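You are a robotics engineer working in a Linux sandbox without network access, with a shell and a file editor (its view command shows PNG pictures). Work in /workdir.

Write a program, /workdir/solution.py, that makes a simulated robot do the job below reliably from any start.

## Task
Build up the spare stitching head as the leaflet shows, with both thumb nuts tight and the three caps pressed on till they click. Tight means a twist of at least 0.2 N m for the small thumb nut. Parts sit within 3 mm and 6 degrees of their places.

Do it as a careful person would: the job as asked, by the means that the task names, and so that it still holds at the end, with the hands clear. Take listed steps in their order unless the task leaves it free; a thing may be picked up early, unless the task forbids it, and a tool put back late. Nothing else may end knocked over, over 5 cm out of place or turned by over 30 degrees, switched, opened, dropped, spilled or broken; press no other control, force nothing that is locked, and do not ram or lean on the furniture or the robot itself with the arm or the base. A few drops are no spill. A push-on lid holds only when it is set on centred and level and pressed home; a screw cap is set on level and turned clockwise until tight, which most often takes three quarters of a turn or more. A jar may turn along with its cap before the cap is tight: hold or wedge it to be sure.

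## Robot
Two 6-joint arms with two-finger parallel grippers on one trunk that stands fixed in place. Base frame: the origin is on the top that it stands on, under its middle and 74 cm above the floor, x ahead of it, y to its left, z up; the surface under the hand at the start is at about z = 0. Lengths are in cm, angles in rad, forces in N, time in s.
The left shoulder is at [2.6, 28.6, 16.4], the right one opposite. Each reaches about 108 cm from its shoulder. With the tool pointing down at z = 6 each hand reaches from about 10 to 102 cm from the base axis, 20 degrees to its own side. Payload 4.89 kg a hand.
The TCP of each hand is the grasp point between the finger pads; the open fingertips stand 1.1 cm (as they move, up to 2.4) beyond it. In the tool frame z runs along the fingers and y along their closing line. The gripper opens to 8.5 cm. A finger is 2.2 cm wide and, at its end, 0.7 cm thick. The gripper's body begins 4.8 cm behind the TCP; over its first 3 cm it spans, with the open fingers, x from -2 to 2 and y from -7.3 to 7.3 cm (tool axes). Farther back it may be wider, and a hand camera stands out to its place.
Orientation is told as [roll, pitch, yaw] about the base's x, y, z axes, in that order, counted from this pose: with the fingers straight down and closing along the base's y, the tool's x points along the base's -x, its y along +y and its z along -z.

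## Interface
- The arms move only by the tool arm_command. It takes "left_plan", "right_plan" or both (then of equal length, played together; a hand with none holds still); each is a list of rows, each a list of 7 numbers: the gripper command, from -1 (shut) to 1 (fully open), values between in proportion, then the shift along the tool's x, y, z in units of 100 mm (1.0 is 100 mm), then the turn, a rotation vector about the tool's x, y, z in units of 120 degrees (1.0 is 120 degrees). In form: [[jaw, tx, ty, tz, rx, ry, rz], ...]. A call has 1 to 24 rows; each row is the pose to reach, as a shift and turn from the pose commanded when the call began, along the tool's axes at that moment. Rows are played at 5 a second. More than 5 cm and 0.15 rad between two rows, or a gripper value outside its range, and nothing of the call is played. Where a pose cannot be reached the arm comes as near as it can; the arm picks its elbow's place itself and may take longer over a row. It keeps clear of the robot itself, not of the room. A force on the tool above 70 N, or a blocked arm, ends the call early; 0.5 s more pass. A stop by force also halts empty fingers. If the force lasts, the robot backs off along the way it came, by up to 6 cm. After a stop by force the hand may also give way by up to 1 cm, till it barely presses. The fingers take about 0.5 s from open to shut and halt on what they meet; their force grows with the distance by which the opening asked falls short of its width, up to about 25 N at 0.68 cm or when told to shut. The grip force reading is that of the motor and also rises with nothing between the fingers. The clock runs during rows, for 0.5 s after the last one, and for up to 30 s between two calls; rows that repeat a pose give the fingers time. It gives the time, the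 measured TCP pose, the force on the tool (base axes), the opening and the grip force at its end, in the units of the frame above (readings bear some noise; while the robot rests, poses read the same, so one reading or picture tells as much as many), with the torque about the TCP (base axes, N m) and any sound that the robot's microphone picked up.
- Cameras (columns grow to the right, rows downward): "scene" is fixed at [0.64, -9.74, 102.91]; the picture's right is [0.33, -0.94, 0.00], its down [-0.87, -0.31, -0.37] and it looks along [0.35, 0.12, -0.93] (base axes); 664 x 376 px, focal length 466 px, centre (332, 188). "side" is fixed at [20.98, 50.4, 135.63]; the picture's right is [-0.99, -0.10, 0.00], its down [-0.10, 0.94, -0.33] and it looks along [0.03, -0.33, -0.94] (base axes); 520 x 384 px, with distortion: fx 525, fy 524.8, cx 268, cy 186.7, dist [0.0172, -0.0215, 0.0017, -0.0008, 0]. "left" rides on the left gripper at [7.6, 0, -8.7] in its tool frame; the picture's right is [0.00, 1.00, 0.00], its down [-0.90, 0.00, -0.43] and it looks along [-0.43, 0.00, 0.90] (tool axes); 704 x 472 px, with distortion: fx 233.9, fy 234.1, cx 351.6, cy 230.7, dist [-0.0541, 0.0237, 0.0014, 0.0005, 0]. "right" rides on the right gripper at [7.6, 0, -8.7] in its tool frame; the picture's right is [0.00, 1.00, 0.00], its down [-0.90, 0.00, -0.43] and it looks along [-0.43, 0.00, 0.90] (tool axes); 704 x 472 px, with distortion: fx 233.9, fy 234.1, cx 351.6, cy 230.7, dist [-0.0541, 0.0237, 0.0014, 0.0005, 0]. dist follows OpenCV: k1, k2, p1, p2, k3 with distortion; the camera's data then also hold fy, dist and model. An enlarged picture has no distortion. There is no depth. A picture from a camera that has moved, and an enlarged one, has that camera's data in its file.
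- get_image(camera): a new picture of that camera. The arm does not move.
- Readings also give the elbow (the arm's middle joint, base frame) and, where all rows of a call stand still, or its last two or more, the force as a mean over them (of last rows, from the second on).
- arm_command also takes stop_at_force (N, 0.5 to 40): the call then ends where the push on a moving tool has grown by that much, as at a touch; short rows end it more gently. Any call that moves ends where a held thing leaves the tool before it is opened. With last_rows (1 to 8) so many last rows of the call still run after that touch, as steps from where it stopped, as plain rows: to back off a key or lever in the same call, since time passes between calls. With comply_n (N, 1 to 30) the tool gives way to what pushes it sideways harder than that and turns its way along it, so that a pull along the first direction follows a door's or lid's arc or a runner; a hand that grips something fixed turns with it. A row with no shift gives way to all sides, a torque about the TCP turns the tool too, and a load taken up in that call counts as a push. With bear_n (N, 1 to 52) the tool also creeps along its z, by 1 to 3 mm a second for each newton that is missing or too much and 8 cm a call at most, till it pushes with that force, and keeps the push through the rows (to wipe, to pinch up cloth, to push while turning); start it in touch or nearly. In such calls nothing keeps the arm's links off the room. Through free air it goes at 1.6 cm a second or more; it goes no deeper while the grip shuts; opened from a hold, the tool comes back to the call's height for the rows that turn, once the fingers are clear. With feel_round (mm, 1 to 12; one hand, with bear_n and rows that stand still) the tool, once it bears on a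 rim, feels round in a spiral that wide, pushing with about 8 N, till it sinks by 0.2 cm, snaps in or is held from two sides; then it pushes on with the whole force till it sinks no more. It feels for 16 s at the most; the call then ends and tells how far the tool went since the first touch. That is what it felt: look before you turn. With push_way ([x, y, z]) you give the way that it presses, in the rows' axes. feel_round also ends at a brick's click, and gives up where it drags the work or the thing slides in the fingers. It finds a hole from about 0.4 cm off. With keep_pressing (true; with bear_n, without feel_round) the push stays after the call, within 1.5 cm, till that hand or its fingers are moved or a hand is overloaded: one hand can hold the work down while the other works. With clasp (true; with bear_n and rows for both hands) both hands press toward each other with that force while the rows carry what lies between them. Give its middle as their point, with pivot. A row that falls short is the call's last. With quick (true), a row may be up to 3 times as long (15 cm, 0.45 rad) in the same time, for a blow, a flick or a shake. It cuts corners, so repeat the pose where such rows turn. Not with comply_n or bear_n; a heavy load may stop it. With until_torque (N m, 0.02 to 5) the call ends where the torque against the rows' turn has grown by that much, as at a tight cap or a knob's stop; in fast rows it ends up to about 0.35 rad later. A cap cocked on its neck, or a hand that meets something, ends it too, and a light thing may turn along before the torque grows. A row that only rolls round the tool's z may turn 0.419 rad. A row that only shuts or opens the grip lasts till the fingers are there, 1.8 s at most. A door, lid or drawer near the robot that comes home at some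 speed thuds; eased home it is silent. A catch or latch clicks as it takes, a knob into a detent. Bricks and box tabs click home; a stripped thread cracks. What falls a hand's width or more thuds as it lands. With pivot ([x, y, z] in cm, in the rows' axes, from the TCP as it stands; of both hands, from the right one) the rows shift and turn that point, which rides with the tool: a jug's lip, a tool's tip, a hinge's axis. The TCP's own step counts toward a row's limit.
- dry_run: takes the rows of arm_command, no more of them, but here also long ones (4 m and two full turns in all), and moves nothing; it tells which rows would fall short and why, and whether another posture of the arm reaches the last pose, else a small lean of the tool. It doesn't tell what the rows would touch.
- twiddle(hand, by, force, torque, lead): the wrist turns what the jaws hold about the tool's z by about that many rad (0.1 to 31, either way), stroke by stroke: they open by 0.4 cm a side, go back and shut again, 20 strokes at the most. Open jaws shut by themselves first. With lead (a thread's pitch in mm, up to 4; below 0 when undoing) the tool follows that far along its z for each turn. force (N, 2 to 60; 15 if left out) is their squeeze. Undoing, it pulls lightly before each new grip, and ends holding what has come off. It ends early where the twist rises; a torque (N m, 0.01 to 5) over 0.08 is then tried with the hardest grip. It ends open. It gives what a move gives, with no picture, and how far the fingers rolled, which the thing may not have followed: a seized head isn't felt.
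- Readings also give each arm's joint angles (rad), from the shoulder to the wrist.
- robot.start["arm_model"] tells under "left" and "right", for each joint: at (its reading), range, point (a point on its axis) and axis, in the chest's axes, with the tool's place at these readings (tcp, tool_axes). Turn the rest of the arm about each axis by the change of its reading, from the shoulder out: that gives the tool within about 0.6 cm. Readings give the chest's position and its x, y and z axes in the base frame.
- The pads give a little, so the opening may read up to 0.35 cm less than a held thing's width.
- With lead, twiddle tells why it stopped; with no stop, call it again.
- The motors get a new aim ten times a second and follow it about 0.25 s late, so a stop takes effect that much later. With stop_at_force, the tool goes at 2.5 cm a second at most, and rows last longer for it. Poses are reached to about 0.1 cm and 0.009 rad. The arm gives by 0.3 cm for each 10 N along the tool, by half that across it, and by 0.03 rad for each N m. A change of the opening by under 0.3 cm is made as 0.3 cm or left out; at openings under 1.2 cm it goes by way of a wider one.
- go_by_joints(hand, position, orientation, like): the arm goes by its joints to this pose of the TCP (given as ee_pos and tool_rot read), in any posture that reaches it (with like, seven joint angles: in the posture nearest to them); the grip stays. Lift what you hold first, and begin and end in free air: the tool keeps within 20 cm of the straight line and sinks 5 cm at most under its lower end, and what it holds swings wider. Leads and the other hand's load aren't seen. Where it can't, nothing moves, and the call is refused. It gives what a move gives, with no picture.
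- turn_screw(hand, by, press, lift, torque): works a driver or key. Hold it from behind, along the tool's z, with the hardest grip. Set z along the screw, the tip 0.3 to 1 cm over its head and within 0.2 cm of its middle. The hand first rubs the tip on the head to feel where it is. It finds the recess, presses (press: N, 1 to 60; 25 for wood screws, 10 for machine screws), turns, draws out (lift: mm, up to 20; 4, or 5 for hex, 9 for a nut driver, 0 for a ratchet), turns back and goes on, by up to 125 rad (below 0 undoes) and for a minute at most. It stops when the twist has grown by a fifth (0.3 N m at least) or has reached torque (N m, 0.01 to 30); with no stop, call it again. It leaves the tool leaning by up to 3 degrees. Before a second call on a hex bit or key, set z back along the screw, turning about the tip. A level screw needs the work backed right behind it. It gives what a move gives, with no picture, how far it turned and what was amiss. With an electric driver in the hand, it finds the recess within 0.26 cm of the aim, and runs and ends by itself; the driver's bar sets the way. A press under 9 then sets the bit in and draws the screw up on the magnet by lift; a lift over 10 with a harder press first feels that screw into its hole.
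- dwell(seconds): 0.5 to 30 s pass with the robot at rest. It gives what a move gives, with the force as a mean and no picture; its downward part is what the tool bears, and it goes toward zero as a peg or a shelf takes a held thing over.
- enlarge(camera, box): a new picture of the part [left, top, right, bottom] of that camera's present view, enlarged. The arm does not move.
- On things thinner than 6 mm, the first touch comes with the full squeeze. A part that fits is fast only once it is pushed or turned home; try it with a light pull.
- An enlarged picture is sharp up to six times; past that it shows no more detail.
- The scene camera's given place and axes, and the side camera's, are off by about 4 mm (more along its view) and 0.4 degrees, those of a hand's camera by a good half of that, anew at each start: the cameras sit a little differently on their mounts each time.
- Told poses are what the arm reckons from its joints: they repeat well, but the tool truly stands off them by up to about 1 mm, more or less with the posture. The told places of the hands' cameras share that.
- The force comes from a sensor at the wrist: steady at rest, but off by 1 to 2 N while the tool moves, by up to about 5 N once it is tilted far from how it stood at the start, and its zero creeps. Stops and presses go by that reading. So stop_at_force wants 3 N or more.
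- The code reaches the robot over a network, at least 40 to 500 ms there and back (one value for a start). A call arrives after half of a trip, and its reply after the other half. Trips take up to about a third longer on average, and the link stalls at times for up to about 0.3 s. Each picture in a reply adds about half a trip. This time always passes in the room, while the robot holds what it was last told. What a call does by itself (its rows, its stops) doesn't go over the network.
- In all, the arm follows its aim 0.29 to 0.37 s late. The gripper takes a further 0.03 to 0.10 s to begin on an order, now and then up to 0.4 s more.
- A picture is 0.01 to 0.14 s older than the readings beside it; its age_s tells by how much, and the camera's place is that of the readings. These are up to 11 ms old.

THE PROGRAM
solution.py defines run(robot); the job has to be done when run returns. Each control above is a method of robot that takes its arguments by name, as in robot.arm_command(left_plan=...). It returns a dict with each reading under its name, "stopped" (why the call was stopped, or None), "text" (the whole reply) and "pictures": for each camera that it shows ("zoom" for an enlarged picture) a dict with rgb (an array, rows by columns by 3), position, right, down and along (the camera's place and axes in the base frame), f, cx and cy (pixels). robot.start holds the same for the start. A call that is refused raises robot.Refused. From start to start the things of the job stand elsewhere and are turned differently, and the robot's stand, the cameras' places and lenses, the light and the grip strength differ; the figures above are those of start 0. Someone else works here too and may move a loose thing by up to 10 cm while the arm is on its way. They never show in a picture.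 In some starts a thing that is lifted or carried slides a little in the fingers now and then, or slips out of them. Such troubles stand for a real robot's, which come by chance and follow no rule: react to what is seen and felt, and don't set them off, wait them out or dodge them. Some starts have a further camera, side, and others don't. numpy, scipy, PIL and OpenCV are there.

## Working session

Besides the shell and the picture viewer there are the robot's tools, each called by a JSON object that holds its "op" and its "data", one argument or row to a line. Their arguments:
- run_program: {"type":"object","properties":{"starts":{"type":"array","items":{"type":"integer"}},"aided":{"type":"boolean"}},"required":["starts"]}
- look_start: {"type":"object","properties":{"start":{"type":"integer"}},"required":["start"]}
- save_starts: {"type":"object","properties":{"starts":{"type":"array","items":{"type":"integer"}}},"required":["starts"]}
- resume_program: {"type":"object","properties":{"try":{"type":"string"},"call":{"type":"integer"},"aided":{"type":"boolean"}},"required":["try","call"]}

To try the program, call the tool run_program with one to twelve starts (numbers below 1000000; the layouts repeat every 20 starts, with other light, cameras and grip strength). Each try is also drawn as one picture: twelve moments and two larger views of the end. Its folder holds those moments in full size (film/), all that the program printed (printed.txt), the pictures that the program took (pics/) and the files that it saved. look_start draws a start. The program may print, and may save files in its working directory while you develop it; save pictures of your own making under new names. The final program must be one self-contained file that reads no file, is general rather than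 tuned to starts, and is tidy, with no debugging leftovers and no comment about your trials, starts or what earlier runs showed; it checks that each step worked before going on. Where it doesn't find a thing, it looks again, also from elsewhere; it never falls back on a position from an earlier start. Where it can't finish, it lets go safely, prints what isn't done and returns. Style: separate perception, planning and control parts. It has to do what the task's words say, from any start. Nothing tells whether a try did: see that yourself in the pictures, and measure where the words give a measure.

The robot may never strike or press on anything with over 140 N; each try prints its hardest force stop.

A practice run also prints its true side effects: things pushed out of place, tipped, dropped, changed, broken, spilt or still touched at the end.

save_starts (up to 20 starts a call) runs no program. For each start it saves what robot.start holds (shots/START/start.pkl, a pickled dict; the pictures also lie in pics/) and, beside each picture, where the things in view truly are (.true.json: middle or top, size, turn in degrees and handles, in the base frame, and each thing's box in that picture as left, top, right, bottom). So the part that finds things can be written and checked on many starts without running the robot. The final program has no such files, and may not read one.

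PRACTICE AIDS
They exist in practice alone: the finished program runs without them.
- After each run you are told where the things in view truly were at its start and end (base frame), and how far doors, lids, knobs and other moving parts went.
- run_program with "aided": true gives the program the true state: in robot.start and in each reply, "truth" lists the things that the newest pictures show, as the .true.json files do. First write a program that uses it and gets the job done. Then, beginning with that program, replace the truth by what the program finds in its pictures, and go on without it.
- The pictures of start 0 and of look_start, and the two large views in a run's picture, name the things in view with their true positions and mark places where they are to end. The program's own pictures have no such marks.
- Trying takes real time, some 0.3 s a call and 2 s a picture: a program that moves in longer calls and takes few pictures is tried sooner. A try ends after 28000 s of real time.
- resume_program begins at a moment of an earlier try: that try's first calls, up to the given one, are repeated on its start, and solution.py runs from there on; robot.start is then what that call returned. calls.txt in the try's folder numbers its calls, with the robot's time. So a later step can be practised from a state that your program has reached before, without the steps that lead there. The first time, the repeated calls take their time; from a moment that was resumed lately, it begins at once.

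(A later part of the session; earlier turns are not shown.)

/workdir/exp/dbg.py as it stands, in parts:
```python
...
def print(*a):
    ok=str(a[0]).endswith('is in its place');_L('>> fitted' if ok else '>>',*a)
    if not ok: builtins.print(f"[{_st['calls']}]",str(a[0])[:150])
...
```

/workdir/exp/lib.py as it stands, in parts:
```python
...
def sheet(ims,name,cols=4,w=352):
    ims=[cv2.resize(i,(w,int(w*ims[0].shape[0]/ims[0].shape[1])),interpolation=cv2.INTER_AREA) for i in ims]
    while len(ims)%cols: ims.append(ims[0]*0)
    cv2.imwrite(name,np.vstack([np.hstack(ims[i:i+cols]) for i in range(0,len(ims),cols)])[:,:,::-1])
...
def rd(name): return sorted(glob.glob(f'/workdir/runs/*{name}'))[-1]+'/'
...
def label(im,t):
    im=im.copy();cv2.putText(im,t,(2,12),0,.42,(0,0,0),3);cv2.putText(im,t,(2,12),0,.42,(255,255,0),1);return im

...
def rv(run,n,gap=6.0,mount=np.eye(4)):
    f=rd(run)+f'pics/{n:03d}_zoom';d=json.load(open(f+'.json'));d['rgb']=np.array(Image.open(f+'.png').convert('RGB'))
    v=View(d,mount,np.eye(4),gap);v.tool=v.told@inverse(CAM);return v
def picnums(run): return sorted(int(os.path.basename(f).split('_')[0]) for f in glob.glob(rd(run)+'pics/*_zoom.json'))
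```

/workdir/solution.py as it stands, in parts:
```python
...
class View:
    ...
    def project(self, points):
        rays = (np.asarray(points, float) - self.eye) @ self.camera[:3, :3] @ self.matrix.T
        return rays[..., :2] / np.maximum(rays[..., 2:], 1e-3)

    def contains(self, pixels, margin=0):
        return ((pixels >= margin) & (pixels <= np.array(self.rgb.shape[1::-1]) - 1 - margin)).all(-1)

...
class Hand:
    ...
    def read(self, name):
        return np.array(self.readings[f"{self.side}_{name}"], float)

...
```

{"op": "run_program", "data": {
  "starts": [530,531,532,533,534,535,536,537,538,539],
  "aided": false
}}

```text
start 530: the program ran to its end; ended at 1584 s after 770 calls; force stops 0; side effects: none; picture: runs/047_start530/film.png
truly, at the start (base frame, cm): stitching head body middle [27.1, 13.0, 5.0], turned -90.0 degrees; black bender bar middle [43.7, 40.0, 1.9], turned -94.0 degrees; blue driver bar middle [35.3, 49.1, 2.7], turned 20.0 degrees; yellow crank arm middle [38.7, 9.6, 2.6], turned 138.0 degrees; bronze drive link middle [22.1, 40.0, 2.3], turned -90.0 degrees; steel feed roller middle [46.0, -8.6, 1.9], turned -176.0 degrees; steel feed roller middle [49.4, -19.0, 1.4], turned -88.0 degrees; white wire roller middle [46.3, 13.9, 1.8], turned -61.0 degrees; white wire roller middle [36.6, -22.5, 1.8], turned -104.0 degrees; white wire roller middle [28.7, -17.2, 1.8], turned 35.0 degrees; green face plate middle [28.6, 40.0, 2.3], turned -90.0 degrees; wire swivel middle [38.3, -0.8, 2.4], turned 151.0 degrees; red crank cap middle [45.6, 30.1, 1.8], turned 150.0 degrees; black roller cap middle [10.9, 9.6, 0.6], turned 113.0 degrees; small thumb nut middle [34.3, -14.2, 1.9], turned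 -97.0 degrees; black roller cap middle [12.9, -18.8, 0.6], turned 53.0 degrees
truly, at the end (base frame, cm): stitching head body middle [27.1, 13.0, 5.0], turned -90.0 degrees; black bender bar middle [27.1, 22.0, 4.9], turned -90.0 degrees; blue driver bar middle [27.1, 22.0, 6.1], turned -90.0 degrees; yellow crank arm middle [27.8, 12.3, 6.6], turned -90.0 degrees; bronze drive link middle [27.9, 15.1, 6.8], turned -73.0 degrees; steel feed roller middle [28.9, 7.0, 5.5], turned -177.0 degrees; steel feed roller middle [25.4, 6.9, 5.5], turned -102.0 degrees; white wire roller middle [26.2, 0.8, 5.1], turned -16.0 degrees; white wire roller middle [28.0, -1.2, 5.1], turned -104.0 degrees; white wire roller middle [28.0, 2.8, 5.1], turned 126.0 degrees; green face plate middle [27.1, 23.9, 6.9], turned -180.0 degrees; wire swivel middle [27.1, 23.9, 7.7], turned -164.0 degrees; red crank cap middle [28.8, 12.3, 7.9], turned 120.0 degrees; black roller cap middle [28.9, 7.0, 7.0], turned 128.0 degrees; small thumb nut middle [31.1, 24.0, 8.0], turned -56.0 degrees; black roller cap middle [25.4, 7.0, 6.9], turned 83.0 degrees
the bender bar is in its place
the crank arm is in its place
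the driver bar is in its place
the drive link is in its place
the wire roller is in its place
the fingers did not get the wire roller up
the wire roller is in its place
the wire roller is in its place
the feed roller is in its place
the feed roller is in its place
the roller cap is in its place
the roller cap is in its place
the crank cap is in its place
the face plate is in its place
the thumb nut is in its place
the thumb nut is in its place
the wire swivel is in its place
the wire roller is in its place
the wire roller is in its place
the wire roller is in its place
the stitching head is built up

start 531: the program ran to its end; ended at 1424 s after 752 calls; force stops 0; side effects: none; picture: runs/047_start531/film.png
truly, at the start (base frame, cm): stitching head body middle [27.1, 3.0, 5.0], turned -90.0 degrees; black bender bar middle [44.6, 39.3, 1.9], turned -154.0 degrees; blue driver bar middle [35.6, 30.0, 2.7], turned -90.0 degrees; yellow crank arm middle [36.8, 20.6, 2.6], turned -165.0 degrees; bronze drive link middle [22.1, 30.0, 2.3], turned -90.0 degrees; steel feed roller middle [36.7, -12.7, 1.9], turned 5.0 degrees; steel feed roller middle [48.7, -24.9, 1.6], turned 120.0 degrees; white wire roller middle [45.8, 6.9, 1.8], turned 33.0 degrees; white wire roller middle [47.6, -33.0, 1.8], turned 95.0 degrees; white wire roller middle [36.1, -32.3, 1.8], turned 25.0 degrees; green face plate middle [28.6, 30.0, 2.3], turned -90.0 degrees; wire swivel middle [41.7, -12.4, 2.4], turned 35.0 degrees; red crank cap middle [46.8, -1.3, 1.8], turned -133.0 degrees; black roller cap middle [15.0, -29.9, 0.6], turned 77.0 degrees; small thumb nut middle [34.3, -25.7, 1.9], turned -58.0 degrees; black roller cap middle [21.9, -23.8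, 1.8], turned -117.0 degrees
truly, at the end (base frame, cm): stitching head body middle [27.1, 3.0, 5.0], turned -90.0 degrees; black bender bar middle [27.1, 12.0, 4.9], turned 90.0 degrees; blue driver bar middle [27.1, 11.9, 6.1], turned -90.0 degrees; yellow crank arm middle [27.8, 2.2, 6.6], turned -90.0 degrees; bronze drive link middle [27.9, 5.1, 6.8], turned -72.0 degrees; steel feed roller middle [28.9, -3.1, 5.5], turned 21.0 degrees; steel feed roller middle [25.3, -3.0, 5.5], turned 174.0 degrees; white wire roller middle [28.0, -7.3, 5.1], turned 32.0 degrees; white wire roller middle [28.0, -11.2, 5.1], turned 65.0 degrees; white wire roller middle [26.2, -9.2, 5.1], turned 70.0 degrees; green face plate middle [27.1, 14.0, 6.9], turned -180.0 degrees; wire swivel middle [27.1, 14.0, 7.7], turned 50.0 degrees; red crank cap middle [28.8, 2.2, 7.9], turned -149.0 degrees; black roller cap middle [25.4, -3.0, 6.9], turned 47.0 degrees; small thumb nut middle [31.1, 14.0, 8.0], turned -14.0 degrees; black roller cap middle [28.9, -3.0, 6.9], turned -103.0 degrees
the bender bar is in its place
the crank arm is in its place
the driver bar is in its place
the drive link is in its place
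the wire roller is in its place
the wire roller is in its place
the wire roller is in its place
the feed roller is in its place
the feed roller is in its place
the roller cap is in its place
the roller cap is in its place
the crank cap is in its place
the face plate is in its place
the thumb nut is in its place
the thumb nut is in its place
the wire swivel is in its place
the wire roller is in its place
the wire roller is in its place
the wire roller is in its place
the stitching head is built up

start 532: the program ran to its end; ended at 1611 s after 735 calls; force stops 0; side effects: none; picture: runs/047_start532/film.png
truly, at the start (base frame, cm): stitching head body middle [32.1, 13.0, 5.0], turned -90.0 degrees; black bender bar middle [51.7, 44.5, 1.9], turned -128.0 degrees; blue driver bar middle [40.6, 40.0, 2.7], turned -90.0 degrees; yellow crank arm middle [47.4, 0.0, 2.6], turned 155.0 degrees; bronze drive link middle [27.1, 40.0, 2.3], turned -90.0 degrees; steel feed roller middle [42.5, 13.5, 1.9], turned 38.0 degrees; steel feed roller middle [36.6, -24.1, 1.9], turned -79.0 degrees; white wire roller middle [50.9, -6.0, 1.8], turned 166.0 degrees; white wire roller middle [46.9, -10.4, 1.8], turned -115.0 degrees; white wire roller middle [44.9, -17.3, 1.8], turned 9.0 degrees; green face plate middle [33.6, 40.0, 2.3], turned -90.0 degrees; wire swivel middle [37.4, 31.5, 2.4], turned -97.0 degrees; red crank cap middle [50.0, 17.8, 1.8], turned 65.0 degrees; black roller cap middle [26.2, -15.8, 1.8], turned 119.0 degrees; small thumb nut middle [31.6, -27.6, 1.9], turned -150.0 degrees; black roller cap middle [16.7, 2.5, 0.6], turned 15.0 degrees
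truly, at the end (base frame, cm): stitching head body middle [32.1, 13.0, 5.0], turned -90.0 degrees; black bender bar middle [32.1, 22.0, 4.9], turned 90.0 degrees; blue driver bar middle [32.1, 21.9, 6.1], turned -90.0 degrees; yellow crank arm middle [32.8, 12.3, 6.6], turned -90.0 degrees; bronze drive link middle [32.9, 15.1, 6.8], turned -72.0 degrees; steel feed roller middle [33.8, 6.9, 5.5], turned 8.0 degrees; steel feed roller middle [30.3, 7.0, 5.5], turned -33.0 degrees; white wire roller middle [33.0, 2.7, 5.1], turned -179.0 degrees; white wire roller middle [31.2, 0.8, 5.1], turned -100.0 degrees; white wire roller middle [33.1, -1.2, 5.1], turned 8.0 degrees; green face plate middle [32.0, 24.0, 6.9], turned -180.0 degrees; wire swivel middle [32.1, 24.0, 7.7], turned -157.0 degrees; red crank cap middle [33.8, 12.3, 7.9], turned 50.0 degrees; black roller cap middle [30.4, 7.0, 6.9], turned 149.0 degrees; small thumb nut middle [28.1, 24.0, 8.0], turned -114.0 degrees; black roller cap middle [33.9, 7.0, 6.9], turned 45.0 degrees
the bender bar is in its place
the crank arm is in its place
the driver bar is in its place
the drive link is in its place
the wire roller is in its place
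the wire roller is in its place
the fingers did not get the wire roller up
the wire roller is in its place
the feed roller is in its place
the feed roller is in its place
the roller cap is in its place
the roller cap is in its place
the crank cap is in its place
the face plate is in its place
the thumb nut is in its place
the thumb nut is in its place
the wire swivel is in its place
the wire roller is in its place
the wire roller is in its place
the wire roller is in its place
the stitching head is built up

start 533: the program ran to its end; ended at 1488 s after 856 calls; force stops 0; side effects: none; picture: runs/047_start533/film.png
truly, at the start (base frame, cm): stitching head body middle [32.1, 13.0, 5.0], turned -90.0 degrees; black bender bar middle [50.1, 43.6, 1.9], turned 87.0 degrees; blue driver bar middle [40.6, 40.0, 2.7], turned -90.0 degrees; yellow crank arm middle [49.1, 18.7, 2.6], turned 65.0 degrees; bronze drive link middle [27.1, 40.0, 2.3], turned -90.0 degrees; steel feed roller middle [46.0, -1.0, 1.9], turned -65.0 degrees; steel feed roller middle [51.4, -14.9, 1.9], turned 30.0 degrees; white wire roller middle [39.6, -8.0, 1.8], turned -90.0 degrees; white wire roller middle [48.9, -23.4, 1.8], turned -119.0 degrees; white wire roller middle [36.7, -10.0, 1.8], turned -5.0 degrees; green face plate middle [33.6, 40.0, 2.3], turned -90.0 degrees; wire swivel middle [43.8, 24.9, 2.4], turned -160.0 degrees; red crank cap middle [43.5, 14.6, 1.8], turned 116.0 degrees; black roller cap middle [19.2, -8.7, 0.6], turned 1.0 degrees; small thumb nut middle [33.0, -13.6, 1.9], turned -90.0 degrees; black roller cap middle [17.9, 5.4, 0.6], turned -6.0 degrees
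truly, at the end (base frame, cm): stitching head body middle [32.1, 13.0, 5.0], turned -90.0 degrees; black bender bar middle [32.1, 22.0, 4.9], turned 90.0 degrees; blue driver bar middle [32.1, 22.0, 6.1], turned -90.0 degrees; yellow crank arm middle [32.8, 12.3, 6.6], turned -90.0 degrees; bronze drive link middle [32.9, 15.1, 6.8], turned -73.0 degrees; steel feed roller middle [33.8, 7.0, 5.5], turned -50.0 degrees; steel feed roller middle [30.4, 7.1, 5.5], turned 30.0 degrees; white wire roller middle [33.0, 2.8, 5.1], turned -75.0 degrees; white wire roller middle [33.0, -1.2, 5.1], turned -148.0 degrees; white wire roller middle [31.2, 0.8, 5.1], turned 56.0 degrees; green face plate middle [32.0, 24.0, 6.9], turned -180.0 degrees; wire swivel middle [32.1, 24.0, 7.7], turned -174.0 degrees; red crank cap middle [33.7, 12.3, 7.9], turned 102.0 degrees; black roller cap middle [30.3, 7.0, 6.9], turned -146.0 degrees; small thumb nut middle [36.1, 24.0, 8.0], turned -78.0 degrees; black roller cap middle [33.8, 7.0, 6.9], turned 24.0 degrees
the bender bar is in its place
the fingers did not get the crank arm up
the crank arm is in its place
the driver bar is in its place
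the drive link is in its place
the wire roller is in its place
the wire roller is in its place
the wire roller is in its place
the feed roller is in its place
the feed roller is in its place
the roller cap is in its place
the roller cap is in its place
the crank cap is in its place
the face plate is in its place
the thumb nut is in its place
the thumb nut is in its place
the wire swivel is in its place
the wire roller is in its place
the wire roller is in its place
the wire roller is in its place
the stitching head is built up

start 534: the program ran to its end; ended at 1632 s after 829 calls; force stops 0; side effects: none; picture: runs/047_start534/film.png
truly, at the start (base frame, cm): stitching head body middle [32.1, 13.0, 5.0], turned -90.0 degrees; black bender bar middle [53.9, 39.9, 1.8], turned -158.0 degrees; blue driver bar middle [43.8, 49.2, 2.7], turned -91.0 degrees; yellow crank arm middle [40.8, -7.0, 2.6], turned -14.0 degrees; bronze drive link middle [27.1, 40.0, 2.3], turned -90.0 degrees; steel feed roller middle [44.7, -0.1, 1.9], turned 98.0 degrees; steel feed roller middle [33.2, -10.8, 1.9], turned 155.0 degrees; white wire roller middle [40.7, 10.5, 1.8], turned -14.0 degrees; white wire roller middle [44.0, -22.7, 1.8], turned -32.0 degrees; white wire roller middle [37.0, -16.6, 1.8], turned -172.0 degrees; green face plate middle [33.6, 40.0, 2.3], turned -90.0 degrees; wire swivel middle [40.2, 27.6, 2.4], turned -177.0 degrees; red crank cap middle [45.4, -5.1, 1.8], turned -8.0 degrees; black roller cap middle [30.2, -22.5, 1.8], turned 75.0 degrees; small thumb nut middle [37.2, -22.8, 1.9], turned -112.0 degrees; black roller cap middle [22.5, -8.9, 1.8], turned 20.0 degrees
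truly, at the end (base frame, cm): stitching head body middle [32.1, 13.0, 5.0], turned -90.0 degrees; black bender bar middle [32.1, 22.0, 4.9], turned -90.0 degrees; blue driver bar middle [32.1, 22.0, 6.1], turned -89.0 degrees; yellow crank arm middle [32.8, 12.3, 6.6], turned -90.0 degrees; bronze drive link middle [32.9, 15.1, 6.8], turned -73.0 degrees; steel feed roller middle [33.9, 7.0, 5.5], turned 114.0 degrees; steel feed roller middle [30.4, 7.0, 5.5], turned 139.0 degrees; white wire roller middle [31.2, 0.8, 5.1], turned 1.0 degrees; white wire roller middle [33.0, -1.2, 5.1], turned 58.0 degrees; white wire roller middle [33.0, 2.8, 5.1], turned -142.0 degrees; green face plate middle [32.0, 24.0, 6.9], turned -180.0 degrees; wire swivel middle [32.0, 23.9, 7.7], turned 169.0 degrees; red crank cap middle [33.8, 12.3, 7.9], turned -7.0 degrees; black roller cap middle [30.4, 7.0, 6.9], turned 105.0 degrees; small thumb nut middle [36.1, 24.0, 8.0], turned -84.0 degrees; black roller cap middle [33.9, 7.0, 6.9], turned 50.0 degrees
the fingers did not get the bender bar up
no bender bar was found
the bender bar is not where it was seen
the bender bar is in its place
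the crank arm is in its place
the driver bar is in its place
the drive link is in its place
the wire roller is in its place
the wire roller is in its place
the wire roller is in its place
the feed roller is in its place
the feed roller is in its place
the roller cap is in its place
the roller cap is in its place
the crank cap is in its place
the face plate is in its place
the thumb nut is in its place
the thumb nut is in its place
the wire swivel is in its place
the wire roller is in its place
the wire roller is in its place
the wire roller is in its place
the stitching head is built up

start 535: the program ran to its end; ended at 1688 s after 867 calls; force stops 0; side effects: none; picture: runs/047_start535/film.png
truly, at the start (base frame, cm): stitching head body middle [32.1, 13.0, 5.0], turned -90.0 degrees; black bender bar middle [48.8, 38.4, 1.9], turned 89.0 degrees; blue driver bar middle [37.4, 48.3, 2.7], turned 172.0 degrees; yellow crank arm middle [41.4, 24.9, 2.6], turned -54.0 degrees; bronze drive link middle [27.1, 40.0, 2.3], turned -90.0 degrees; steel feed roller middle [46.7, -0.7, 1.9], turned -44.0 degrees; steel feed roller middle [44.1, -21.6, 1.9], turned 79.0 degrees; white wire roller middle [40.7, -0.5, 1.8], turned -48.0 degrees; white wire roller middle [48.8, -22.8, 1.8], turned -163.0 degrees; white wire roller middle [51.8, -19.1, 1.8], turned 145.0 degrees; green face plate middle [33.6, 40.0, 2.3], turned -90.0 degrees; wire swivel middle [43.7, 14.7, 2.4], turned -11.0 degrees; red crank cap middle [51.8, 14.7, 1.8], turned 37.0 degrees; black roller cap middle [23.9, -23.9, 1.8], turned -112.0 degrees; small thumb nut middle [42.7, -13.9, 1.9], turned 48.0 degrees; black roller cap middle [16.0, 4.7, 0.6], turned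 46.0 degrees
truly, at the end (base frame, cm): stitching head body middle [32.1, 13.0, 5.0], turned -90.0 degrees; black bender bar middle [32.1, 22.0, 4.9], turned -90.0 degrees; blue driver bar middle [32.1, 21.9, 6.1], turned -90.0 degrees; yellow crank arm middle [32.8, 12.3, 6.6], turned -90.0 degrees; bronze drive link middle [32.9, 15.1, 6.8], turned -72.0 degrees; steel feed roller middle [33.9, 7.0, 5.5], turned -60.0 degrees; steel feed roller middle [30.4, 6.9, 5.5], turned 110.0 degrees; white wire roller middle [31.3, 0.8, 5.1], turned 12.0 degrees; white wire roller middle [33.0, -1.2, 5.1], turned -73.0 degrees; white wire roller middle [33.0, 2.8, 5.1], turned 176.0 degrees; green face plate middle [32.1, 24.0, 6.9], turned -180.0 degrees; wire swivel middle [32.1, 24.0, 7.7], turned -9.0 degrees; red crank cap middle [33.8, 12.3, 7.9], turned 23.0 degrees; black roller cap middle [30.4, 7.0, 6.9], turned -82.0 degrees; small thumb nut middle [36.1, 24.0, 8.0], turned 63.0 degrees; black roller cap middle [33.9, 7.0, 6.9], turned 76.0 degrees
the left hand did not get there: stopped in row 18 (left hand): the held thing left the tool; the commanded pose is now the measured one
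no bender bar was found
no bender bar was found
no bender bar was found
the bender bar is in its place
the crank arm is in its place
the driver bar is in its place
the drive link is in its place
the wire roller is in its place
the wire roller is in its place
the wire roller is in its place
the right hand did not get there: stopped in row 6 (right hand): the held thing left the tool; the commanded pose is now the measured one
the feed roller is in its place
the feed roller is in its place
the roller cap is in its place
the roller cap is in its place
the crank cap is in its place
the face plate is in its place
the thumb nut is in its place
the thumb nut is in its place
the wire swivel is in its place
the wire roller is in its place
the wire roller is in its place
the wire roller is in its place
the stitching head is built up

start 536: the program ran to its end; ended at 1736 s after 907 calls; force stops 0; side effects: none; picture: runs/047_start536/film.png
truly, at the start (base frame, cm): stitching head body middle [27.1, 8.0, 5.0], turned -90.0 degrees; black bender bar middle [49.4, 37.0, 1.4], turned -88.0 degrees; blue driver bar middle [39.3, 41.7, 2.7], turned -44.0 degrees; yellow crank arm middle [42.7, 0.0, 2.6], turned 51.0 degrees; bronze drive link middle [22.1, 35.0, 2.3], turned -90.0 degrees; steel feed roller middle [41.4, -6.4, 1.9], turned -2.0 degrees; steel feed roller middle [37.0, -22.4, 1.9], turned 33.0 degrees; white wire roller middle [38.4, -2.1, 1.8], turned 162.0 degrees; white wire roller middle [43.4, -16.6, 1.8], turned -124.0 degrees; white wire roller middle [49.7, -23.0, 0.8], turned -88.0 degrees; green face plate middle [28.6, 35.0, 2.3], turned -90.0 degrees; wire swivel middle [37.8, 4.4, 2.4], turned -107.0 degrees; red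 crank cap middle [44.8, 25.7, 1.8], turned -113.0 degrees; black roller cap middle [14.9, -8.2, 0.6], turned -55.0 degrees; small thumb nut middle [34.1, -29.8, 1.9], turned -111.0 degrees; black roller cap middle [13.4, -4.7, 0.6], turned -39.0 degrees
truly, at the end (base frame, cm): stitching head body middle [27.1, 8.0, 5.0], turned -90.0 degrees; black bender bar middle [27.1, 17.0, 4.9], turned -90.0 degrees; blue driver bar middle [27.1, 17.0, 6.1], turned -90.0 degrees; yellow crank arm middle [27.8, 7.3, 6.6], turned -90.0 degrees; bronze drive link middle [28.0, 10.1, 6.8], turned -73.0 degrees; steel feed roller middle [28.9, 2.0, 5.5], turned 13.0 degrees; steel feed roller middle [25.4, 2.0, 5.5], turned 32.0 degrees; white wire roller middle [26.2, -4.2, 5.1], turned -137.0 degrees; white wire roller middle [28.0, -2.2, 5.1], turned -93.0 degrees; white wire roller middle [28.0, -6.2, 5.1], turned -115.0 degrees; green face plate middle [27.1, 19.0, 6.9], turned -180.0 degrees; wire swivel middle [27.1, 19.0, 7.7], turned -93.0 degrees; red crank cap middle [28.8, 7.3, 7.9], turned -158.0 degrees; black roller cap middle [28.9, 2.0, 6.9], turned -10.0 degrees; small thumb nut middle [31.1, 19.0, 8.0], turned -70.0 degrees; black roller cap middle [25.4, 2.0, 6.9], turned -169.0 degrees
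the bender bar is in its place
the crank arm is in its place
the driver bar is in its place
the drive link is in its place
the wire roller is in its place
the wire roller is in its place
the wire roller is in its place
the feed roller is in its place
the feed roller is in its place
the roller cap is in its place
the roller cap is in its place
the crank cap is in its place
the face plate is in its place
the thumb nut is in its place
the thumb nut is in its place
the wire swivel is in its place
the wire roller is in its place
the wire roller is in its place
the wire roller is in its place
the stitching head is built up

start 537: the program ran to its end; ended at 1387 s after 699 calls; force stops 0; side effects: none; picture: runs/047_start537/film.png
truly, at the start (base frame, cm): stitching head body middle [27.1, 8.0, 5.0], turned -90.0 degrees; black bender bar middle [39.7, 44.8, 1.9], turned 94.0 degrees; blue driver bar middle [46.4, 37.6, 2.7], turned -63.0 degrees; yellow crank arm middle [41.4, 26.1, 2.6], turned -123.0 degrees; bronze drive link middle [22.1, 35.0, 2.3], turned -90.0 degrees; steel feed roller middle [36.7, -5.4, 1.9], turned -179.0 degrees; steel feed roller middle [41.3, -15.9, 1.9], turned 25.0 degrees; white wire roller middle [37.0, 0.9, 1.8], turned 25.0 degrees; white wire roller middle [43.9, -20.6, 1.8], turned 37.0 degrees; white wire roller middle [39.3, -27.5, 1.8], turned 42.0 degrees; green face plate middle [28.6, 35.0, 2.3], turned -90.0 degrees; wire swivel middle [43.9, -4.6, 2.4], turned -179.0 degrees; red crank cap middle [35.2, 17.0, 1.8], turned -37.0 degrees; black roller cap middle [21.0, -18.2, 1.8], turned -134.0 degrees; small thumb nut middle [31.3, -29.5, 1.9], turned -135.0 degrees; black roller cap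 middle [12.4, 6.8, 0.6], turned 170.0 degrees
truly, at the end (base frame, cm): stitching head body middle [27.1, 8.0, 5.0], turned -90.0 degrees; black bender bar middle [27.1, 17.0, 4.9], turned -90.0 degrees; blue driver bar middle [27.1, 17.0, 6.1], turned -90.0 degrees; yellow crank arm middle [27.8, 7.3, 6.6], turned -90.0 degrees; bronze drive link middle [27.9, 10.1, 6.8], turned -73.0 degrees; steel feed roller middle [28.9, 2.0, 5.5], turned -164.0 degrees; steel feed roller middle [25.3, 2.0, 5.5], turned 25.0 degrees; white wire roller middle [26.2, -4.2, 5.1], turned 71.0 degrees; white wire roller middle [28.0, -2.2, 5.1], turned 66.0 degrees; white wire roller middle [28.0, -6.2, 5.1], turned 12.0 degrees; green face plate middle [27.0, 19.0, 6.9], turned -180.0 degrees; wire swivel middle [27.1, 19.1, 7.7], turned -164.0 degrees; red crank cap middle [28.8, 7.3, 7.9], turned -67.0 degrees; black roller cap middle [25.4, 2.0, 6.9], turned -119.0 degrees; small thumb nut middle [31.1, 19.0, 8.0], turned -90.0 degrees; black roller cap middle [28.9, 2.0, 6.9], turned 156.0 degrees
the bender bar is in its place
the crank arm is in its place
the driver bar is in its place
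the drive link is in its place
the wire roller is in its place
the wire roller is in its place
the wire roller is in its place
the feed roller is in its place
the feed roller is in its place
the roller cap is in its place
the roller cap is in its place
the crank cap is in its place
the face plate is in its place
the thumb nut is in its place
the thumb nut is in its place
the wire swivel is in its place
the wire roller is in its place
the wire roller is in its place
the wire roller is in its place
the stitching head is built up

start 538: the program ran to its end; ended at 1379 s after 751 calls; force stops 0; side effects: none; picture: runs/047_start538/film.png
truly, at the start (base frame, cm): stitching head body middle [27.1, 3.0, 5.0], turned -90.0 degrees; black bender bar middle [45.0, 28.8, 1.9], turned -177.0 degrees; blue driver bar middle [43.6, 38.6, 2.7], turned 71.0 degrees; yellow crank arm middle [37.1, 6.1, 2.6], turned 99.0 degrees; bronze drive link middle [22.1, 30.0, 2.3], turned -90.0 degrees; steel feed roller middle [37.4, -12.0, 1.9], turned -146.0 degrees; steel feed roller middle [36.1, -38.3, 1.9], turned 54.0 degrees; white wire roller middle [35.8, 13.1, 1.8], turned -150.0 degrees; white wire roller middle [38.6, -32.6, 1.8], turned -87.0 degrees; white wire roller middle [27.2, -35.9, 1.8], turned -163.0 degrees; green face plate middle [28.6, 30.0, 2.3], turned -90.0 degrees; wire swivel middle [39.2, -18.1, 2.4], turned 14.0 degrees; red crank cap middle [46.8, -6.7, 1.8], turned 15.0 degrees; black roller cap middle [18.2, -1.4, 1.8], turned -65.0 degrees; small thumb nut middle [28.9, -22.6, 1.9], turned -146.0 degrees; black roller cap middle [10.2, -0.2, 0.6], turned 91.0 degrees
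truly, at the end (base frame, cm): stitching head body middle [27.1, 3.0, 5.0], turned -90.0 degrees; black bender bar middle [27.1, 12.0, 4.9], turned -90.0 degrees; blue driver bar middle [27.1, 12.1, 6.1], turned -90.0 degrees; yellow crank arm middle [27.8, 2.4, 6.6], turned -90.0 degrees; bronze drive link middle [27.9, 5.2, 6.8], turned -73.0 degrees; steel feed roller middle [28.9, -3.0, 5.5], turned -120.0 degrees; steel feed roller middle [25.4, -3.0, 5.5], turned 85.0 degrees; white wire roller middle [26.2, -9.2, 5.1], turned 180.0 degrees; white wire roller middle [28.1, -7.2, 5.1], turned -42.0 degrees; white wire roller middle [28.0, -11.2, 5.1], turned -163.0 degrees; green face plate middle [27.1, 14.1, 6.9], turned 180.0 degrees; wire swivel middle [27.1, 14.1, 7.7], turned 74.0 degrees; red crank cap middle [28.8, 2.4, 7.9], turned 29.0 degrees; black roller cap middle [28.9, -3.0, 6.9], turned -65.0 degrees; small thumb nut middle [23.1, 14.0, 8.0], turned -122.0 degrees; black roller cap middle [25.4, -3.0, 6.9], turned 76.0 degrees
the bender bar is in its place
the crank arm is in its place
the driver bar is in its place
the drive link is in its place
the wire roller is in its place
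the wire roller is in its place
the wire roller is in its place
the fingers did not get the feed roller up
the feed roller is in its place
the feed roller is in its place
the roller cap is in its place
the roller cap is in its place
the crank cap is in its place
the face plate is in its place
the thumb nut is in its place
the thumb nut is in its place
the wire swivel is in its place
the wire roller is in its place
the wire roller is in its place
the wire roller is in its place
the stitching head is built up

start 539: the program ran to its end; ended at 1479 s after 838 calls; force stops 0; side effects: none; picture: runs/047_start539/film.png
truly, at the start (base frame, cm): stitching head body middle [32.1, 13.0, 5.0], turned -90.0 degrees; black bender bar middle [50.4, 46.6, 1.9], turned -149.0 degrees; blue driver bar middle [33.3, 32.0, 2.7], turned -1.0 degrees; yellow crank arm middle [43.3, 28.7, 2.6], turned -45.0 degrees; bronze drive link middle [27.1, 40.0, 2.3], turned -90.0 degrees; steel feed roller middle [41.4, 3.2, 1.9], turned -98.0 degrees; steel feed roller middle [31.9, -19.1, 1.9], turned 80.0 degrees; white wire roller middle [51.6, 10.7, 1.8], turned 103.0 degrees; white wire roller middle [34.0, -9.8, 1.8], turned -131.0 degrees; white wire roller middle [45.4, -25.3, 1.8], turned -113.0 degrees; green face plate middle [33.6, 40.0, 2.3], turned -90.0 degrees; wire swivel middle [43.8, 17.9, 2.4], turned -58.0 degrees; red crank cap middle [52.3, -8.5, 1.8], turned 89.0 degrees; black roller cap middle [22.0, 1.7, 1.8], turned 7.0 degrees; small thumb nut middle [43.7, -9.9, 1.9], turned 63.0 degrees; black roller cap middle [24.5, -19.7, 1.8], turned 31.0 degrees
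truly, at the end (base frame, cm): stitching head body middle [32.1, 13.0, 5.0], turned -90.0 degrees; black bender bar middle [32.1, 22.0, 4.9], turned 90.0 degrees; blue driver bar middle [32.1, 22.0, 6.1], turned -89.0 degrees; yellow crank arm middle [32.8, 12.3, 6.6], turned -90.0 degrees; bronze drive link middle [33.0, 15.1, 6.8], turned -73.0 degrees; steel feed roller middle [33.9, 7.0, 5.5], turned -84.0 degrees; steel feed roller middle [30.4, 7.0, 5.5], turned 11.0 degrees; white wire roller middle [33.0, 2.8, 5.1], turned 103.0 degrees; white wire roller middle [31.2, 0.8, 5.1], turned -72.0 degrees; white wire roller middle [33.0, -1.2, 5.1], turned -143.0 degrees; green face plate middle [32.1, 24.0, 6.9], turned -179.0 degrees; wire swivel middle [32.1, 23.9, 7.7], turned -58.0 degrees; red crank cap middle [33.8, 12.3, 7.9], turned 89.0 degrees; black roller cap middle [33.9, 7.0, 7.0], turned -8.0 degrees; small thumb nut middle [36.1, 24.0, 8.0], turned 74.0 degrees; black roller cap middle [30.4, 7.0, 6.9], turned 76.0 degrees
the bender bar is in its place
the crank arm is in its place
the driver bar is in its place
the drive link is in its place
the wire roller is in its place
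the wire roller is in its place
the wire roller is in its place
the feed roller is in its place
the left hand did not get there: stopped in row 7 (left hand): the held thing left the tool; the commanded pose is now the measured one
the feed roller is in its place
the roller cap is in its place
the roller cap is in its place
the crank cap is in its place
the left hand did not get there: stopped in row 8 (left hand): the held thing left the tool; the commanded pose is now the measured one
the face plate has left the fingers
the face plate is in its place
the thumb nut is in its place
the thumb nut is in its place
the wire swivel is in its place
the wire roller is in its place
the wire roller is in its place
the wire roller is in its place
the stitching head is built up
```

```bash
cd /workdir; cp solution.py /tmp/solution_047.py; rm -rf /tmp/src_047; cp -r src /tmp/src_047; cat > /tmp/d3.py <<'EOF'
exec(open('/workdir/exp/lib.py').read())
B={530:(27.1,13),531:(27.1,3),532:(32.1,13),533:(32.1,13),534:(32.1,13),535:(32.1,13),536:(27.1,8),537:(27.1,8),538:(27.1,3),539:(32.1,13)}
ims=[]
for n,(x,y) in B.items():
    R=f'047_start{n}';P=np.array([x,y+11,7.8])
    for k in picnums(R)[::-1]:
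        v=rv(R,k)
        if v.matrix[0,0]>1100 and math.dist(v.tool[:2,3],P[:2])<1 and v.contains(v.project([P+[4,0,0],P-[4,0,0]]),20).all(): break
    ims.append(label(v.rgb,f'{n} pic {k}'))
sheet(ims,'/tmp/a.png',cols=4,w=400)
for n in B: print(n,[l.split()[1] for l in open(rd(f'047_start{n}')+'calls.txt') if 'twiddle' in l])
EOF
OMP_NUM_THREADS=1 timeout 200 python3 /tmp/d3.py
```

```text
530 ['1122.6', '1188.0', '1225.2', '1358.1', '1420.9', '1457.3']
531 ['1014.4', '1077.6', '1112.5', '1236.5', '1297.7', '1332.8']
532 ['1099.4', '1162.6', '1233.0', '1280.1', '1394.4', '1456.8', '1505.3']
533 ['1112.7', '1174.3', '1208.8', '1312.8', '1373.3', '1408.5']
534 ['1230.4', '1294.4', '1331.9', '1442.6', '1506.9', '1542.9']
535 ['1245.0', '1306.4', '1342.9', '1489.3', '1550.9', '1586.6']
536 ['1307.9', '1372.0', '1408.7', '1539.8', '1602.4', '1638.3']
537 ['951.5', '1014.6', '1050.6', '1160.1', '1222.8', '1293.4']
538 ['981.5', '1045.2', '1081.0', '1186.4', '1250.8', '1286.7']
539 ['1092.3', '1155.4', '1190.7', '1294.5', '1356.4', '1391.4']
```

View /tmp/a.png

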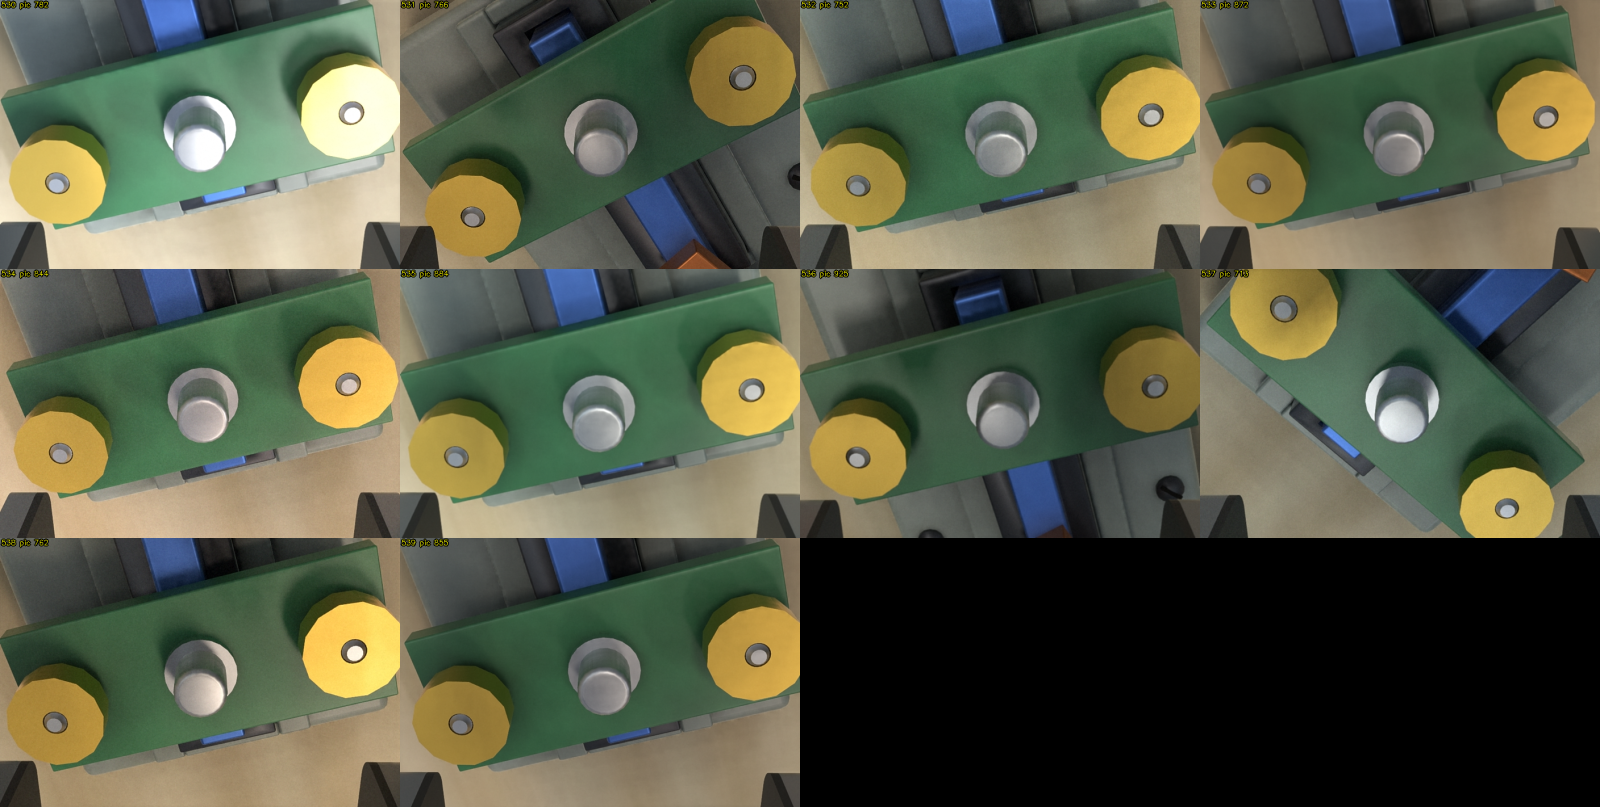

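```bash
cd /workdir && cmp solution.py /tmp/solution_047.py && echo same && wc -l solution.py src/*.py && grep -n "wedged" -r src | head -20 && cat /tmp/d.py
```

```text
same
  1889 solution.py
    24 src/a_head.py
   208 src/b_geometry.py
   211 src/c_models.py
   234 src/d_fit.py
   296 src/e_find.py
    87 src/f_kin.py
   281 src/g_plan.py
   186 src/h_control.py
   362 src/i_job.py
  3778 total
src/g_plan.py:76:    def wedged(self, step, part):
src/i_job.py:270:            if scene.wedged(step, part):
exec(open('/workdir/exp/lib.py').read())
R='039_start527'
body=pose([32.1,3.0,1.2],turn_z(-np.pi/2))
cal=[n for n in picnums(R) if abs(json.load(open(rd(R)+f'pics/{n:03d}_zoom.json'))['f']-453)<3][:4]
a,b,m=calibrate([rv(R,n,8.53) for n in cal],body,[])
wood=np.median([TopView(rv(R,n,8.53,m)).wood for n in (957,960,963,966)],0)
s=Scene();s.body=b;s.board=pose([37,3,0]);st=LEAFLET_STEPS[4];s.fitted={x:x.seat for x in LEAFLET_STEPS if x is not st}
p=locate(WIRE_ROLLER,s.seat_of(st),[rv(R,n,6,m) for n in (928,932)],wood,s.assembly(),s.floor())
print((inverse(s.seat_of(st))@p.frame)[:3,3],p.score,s.wedged(st,p))
```

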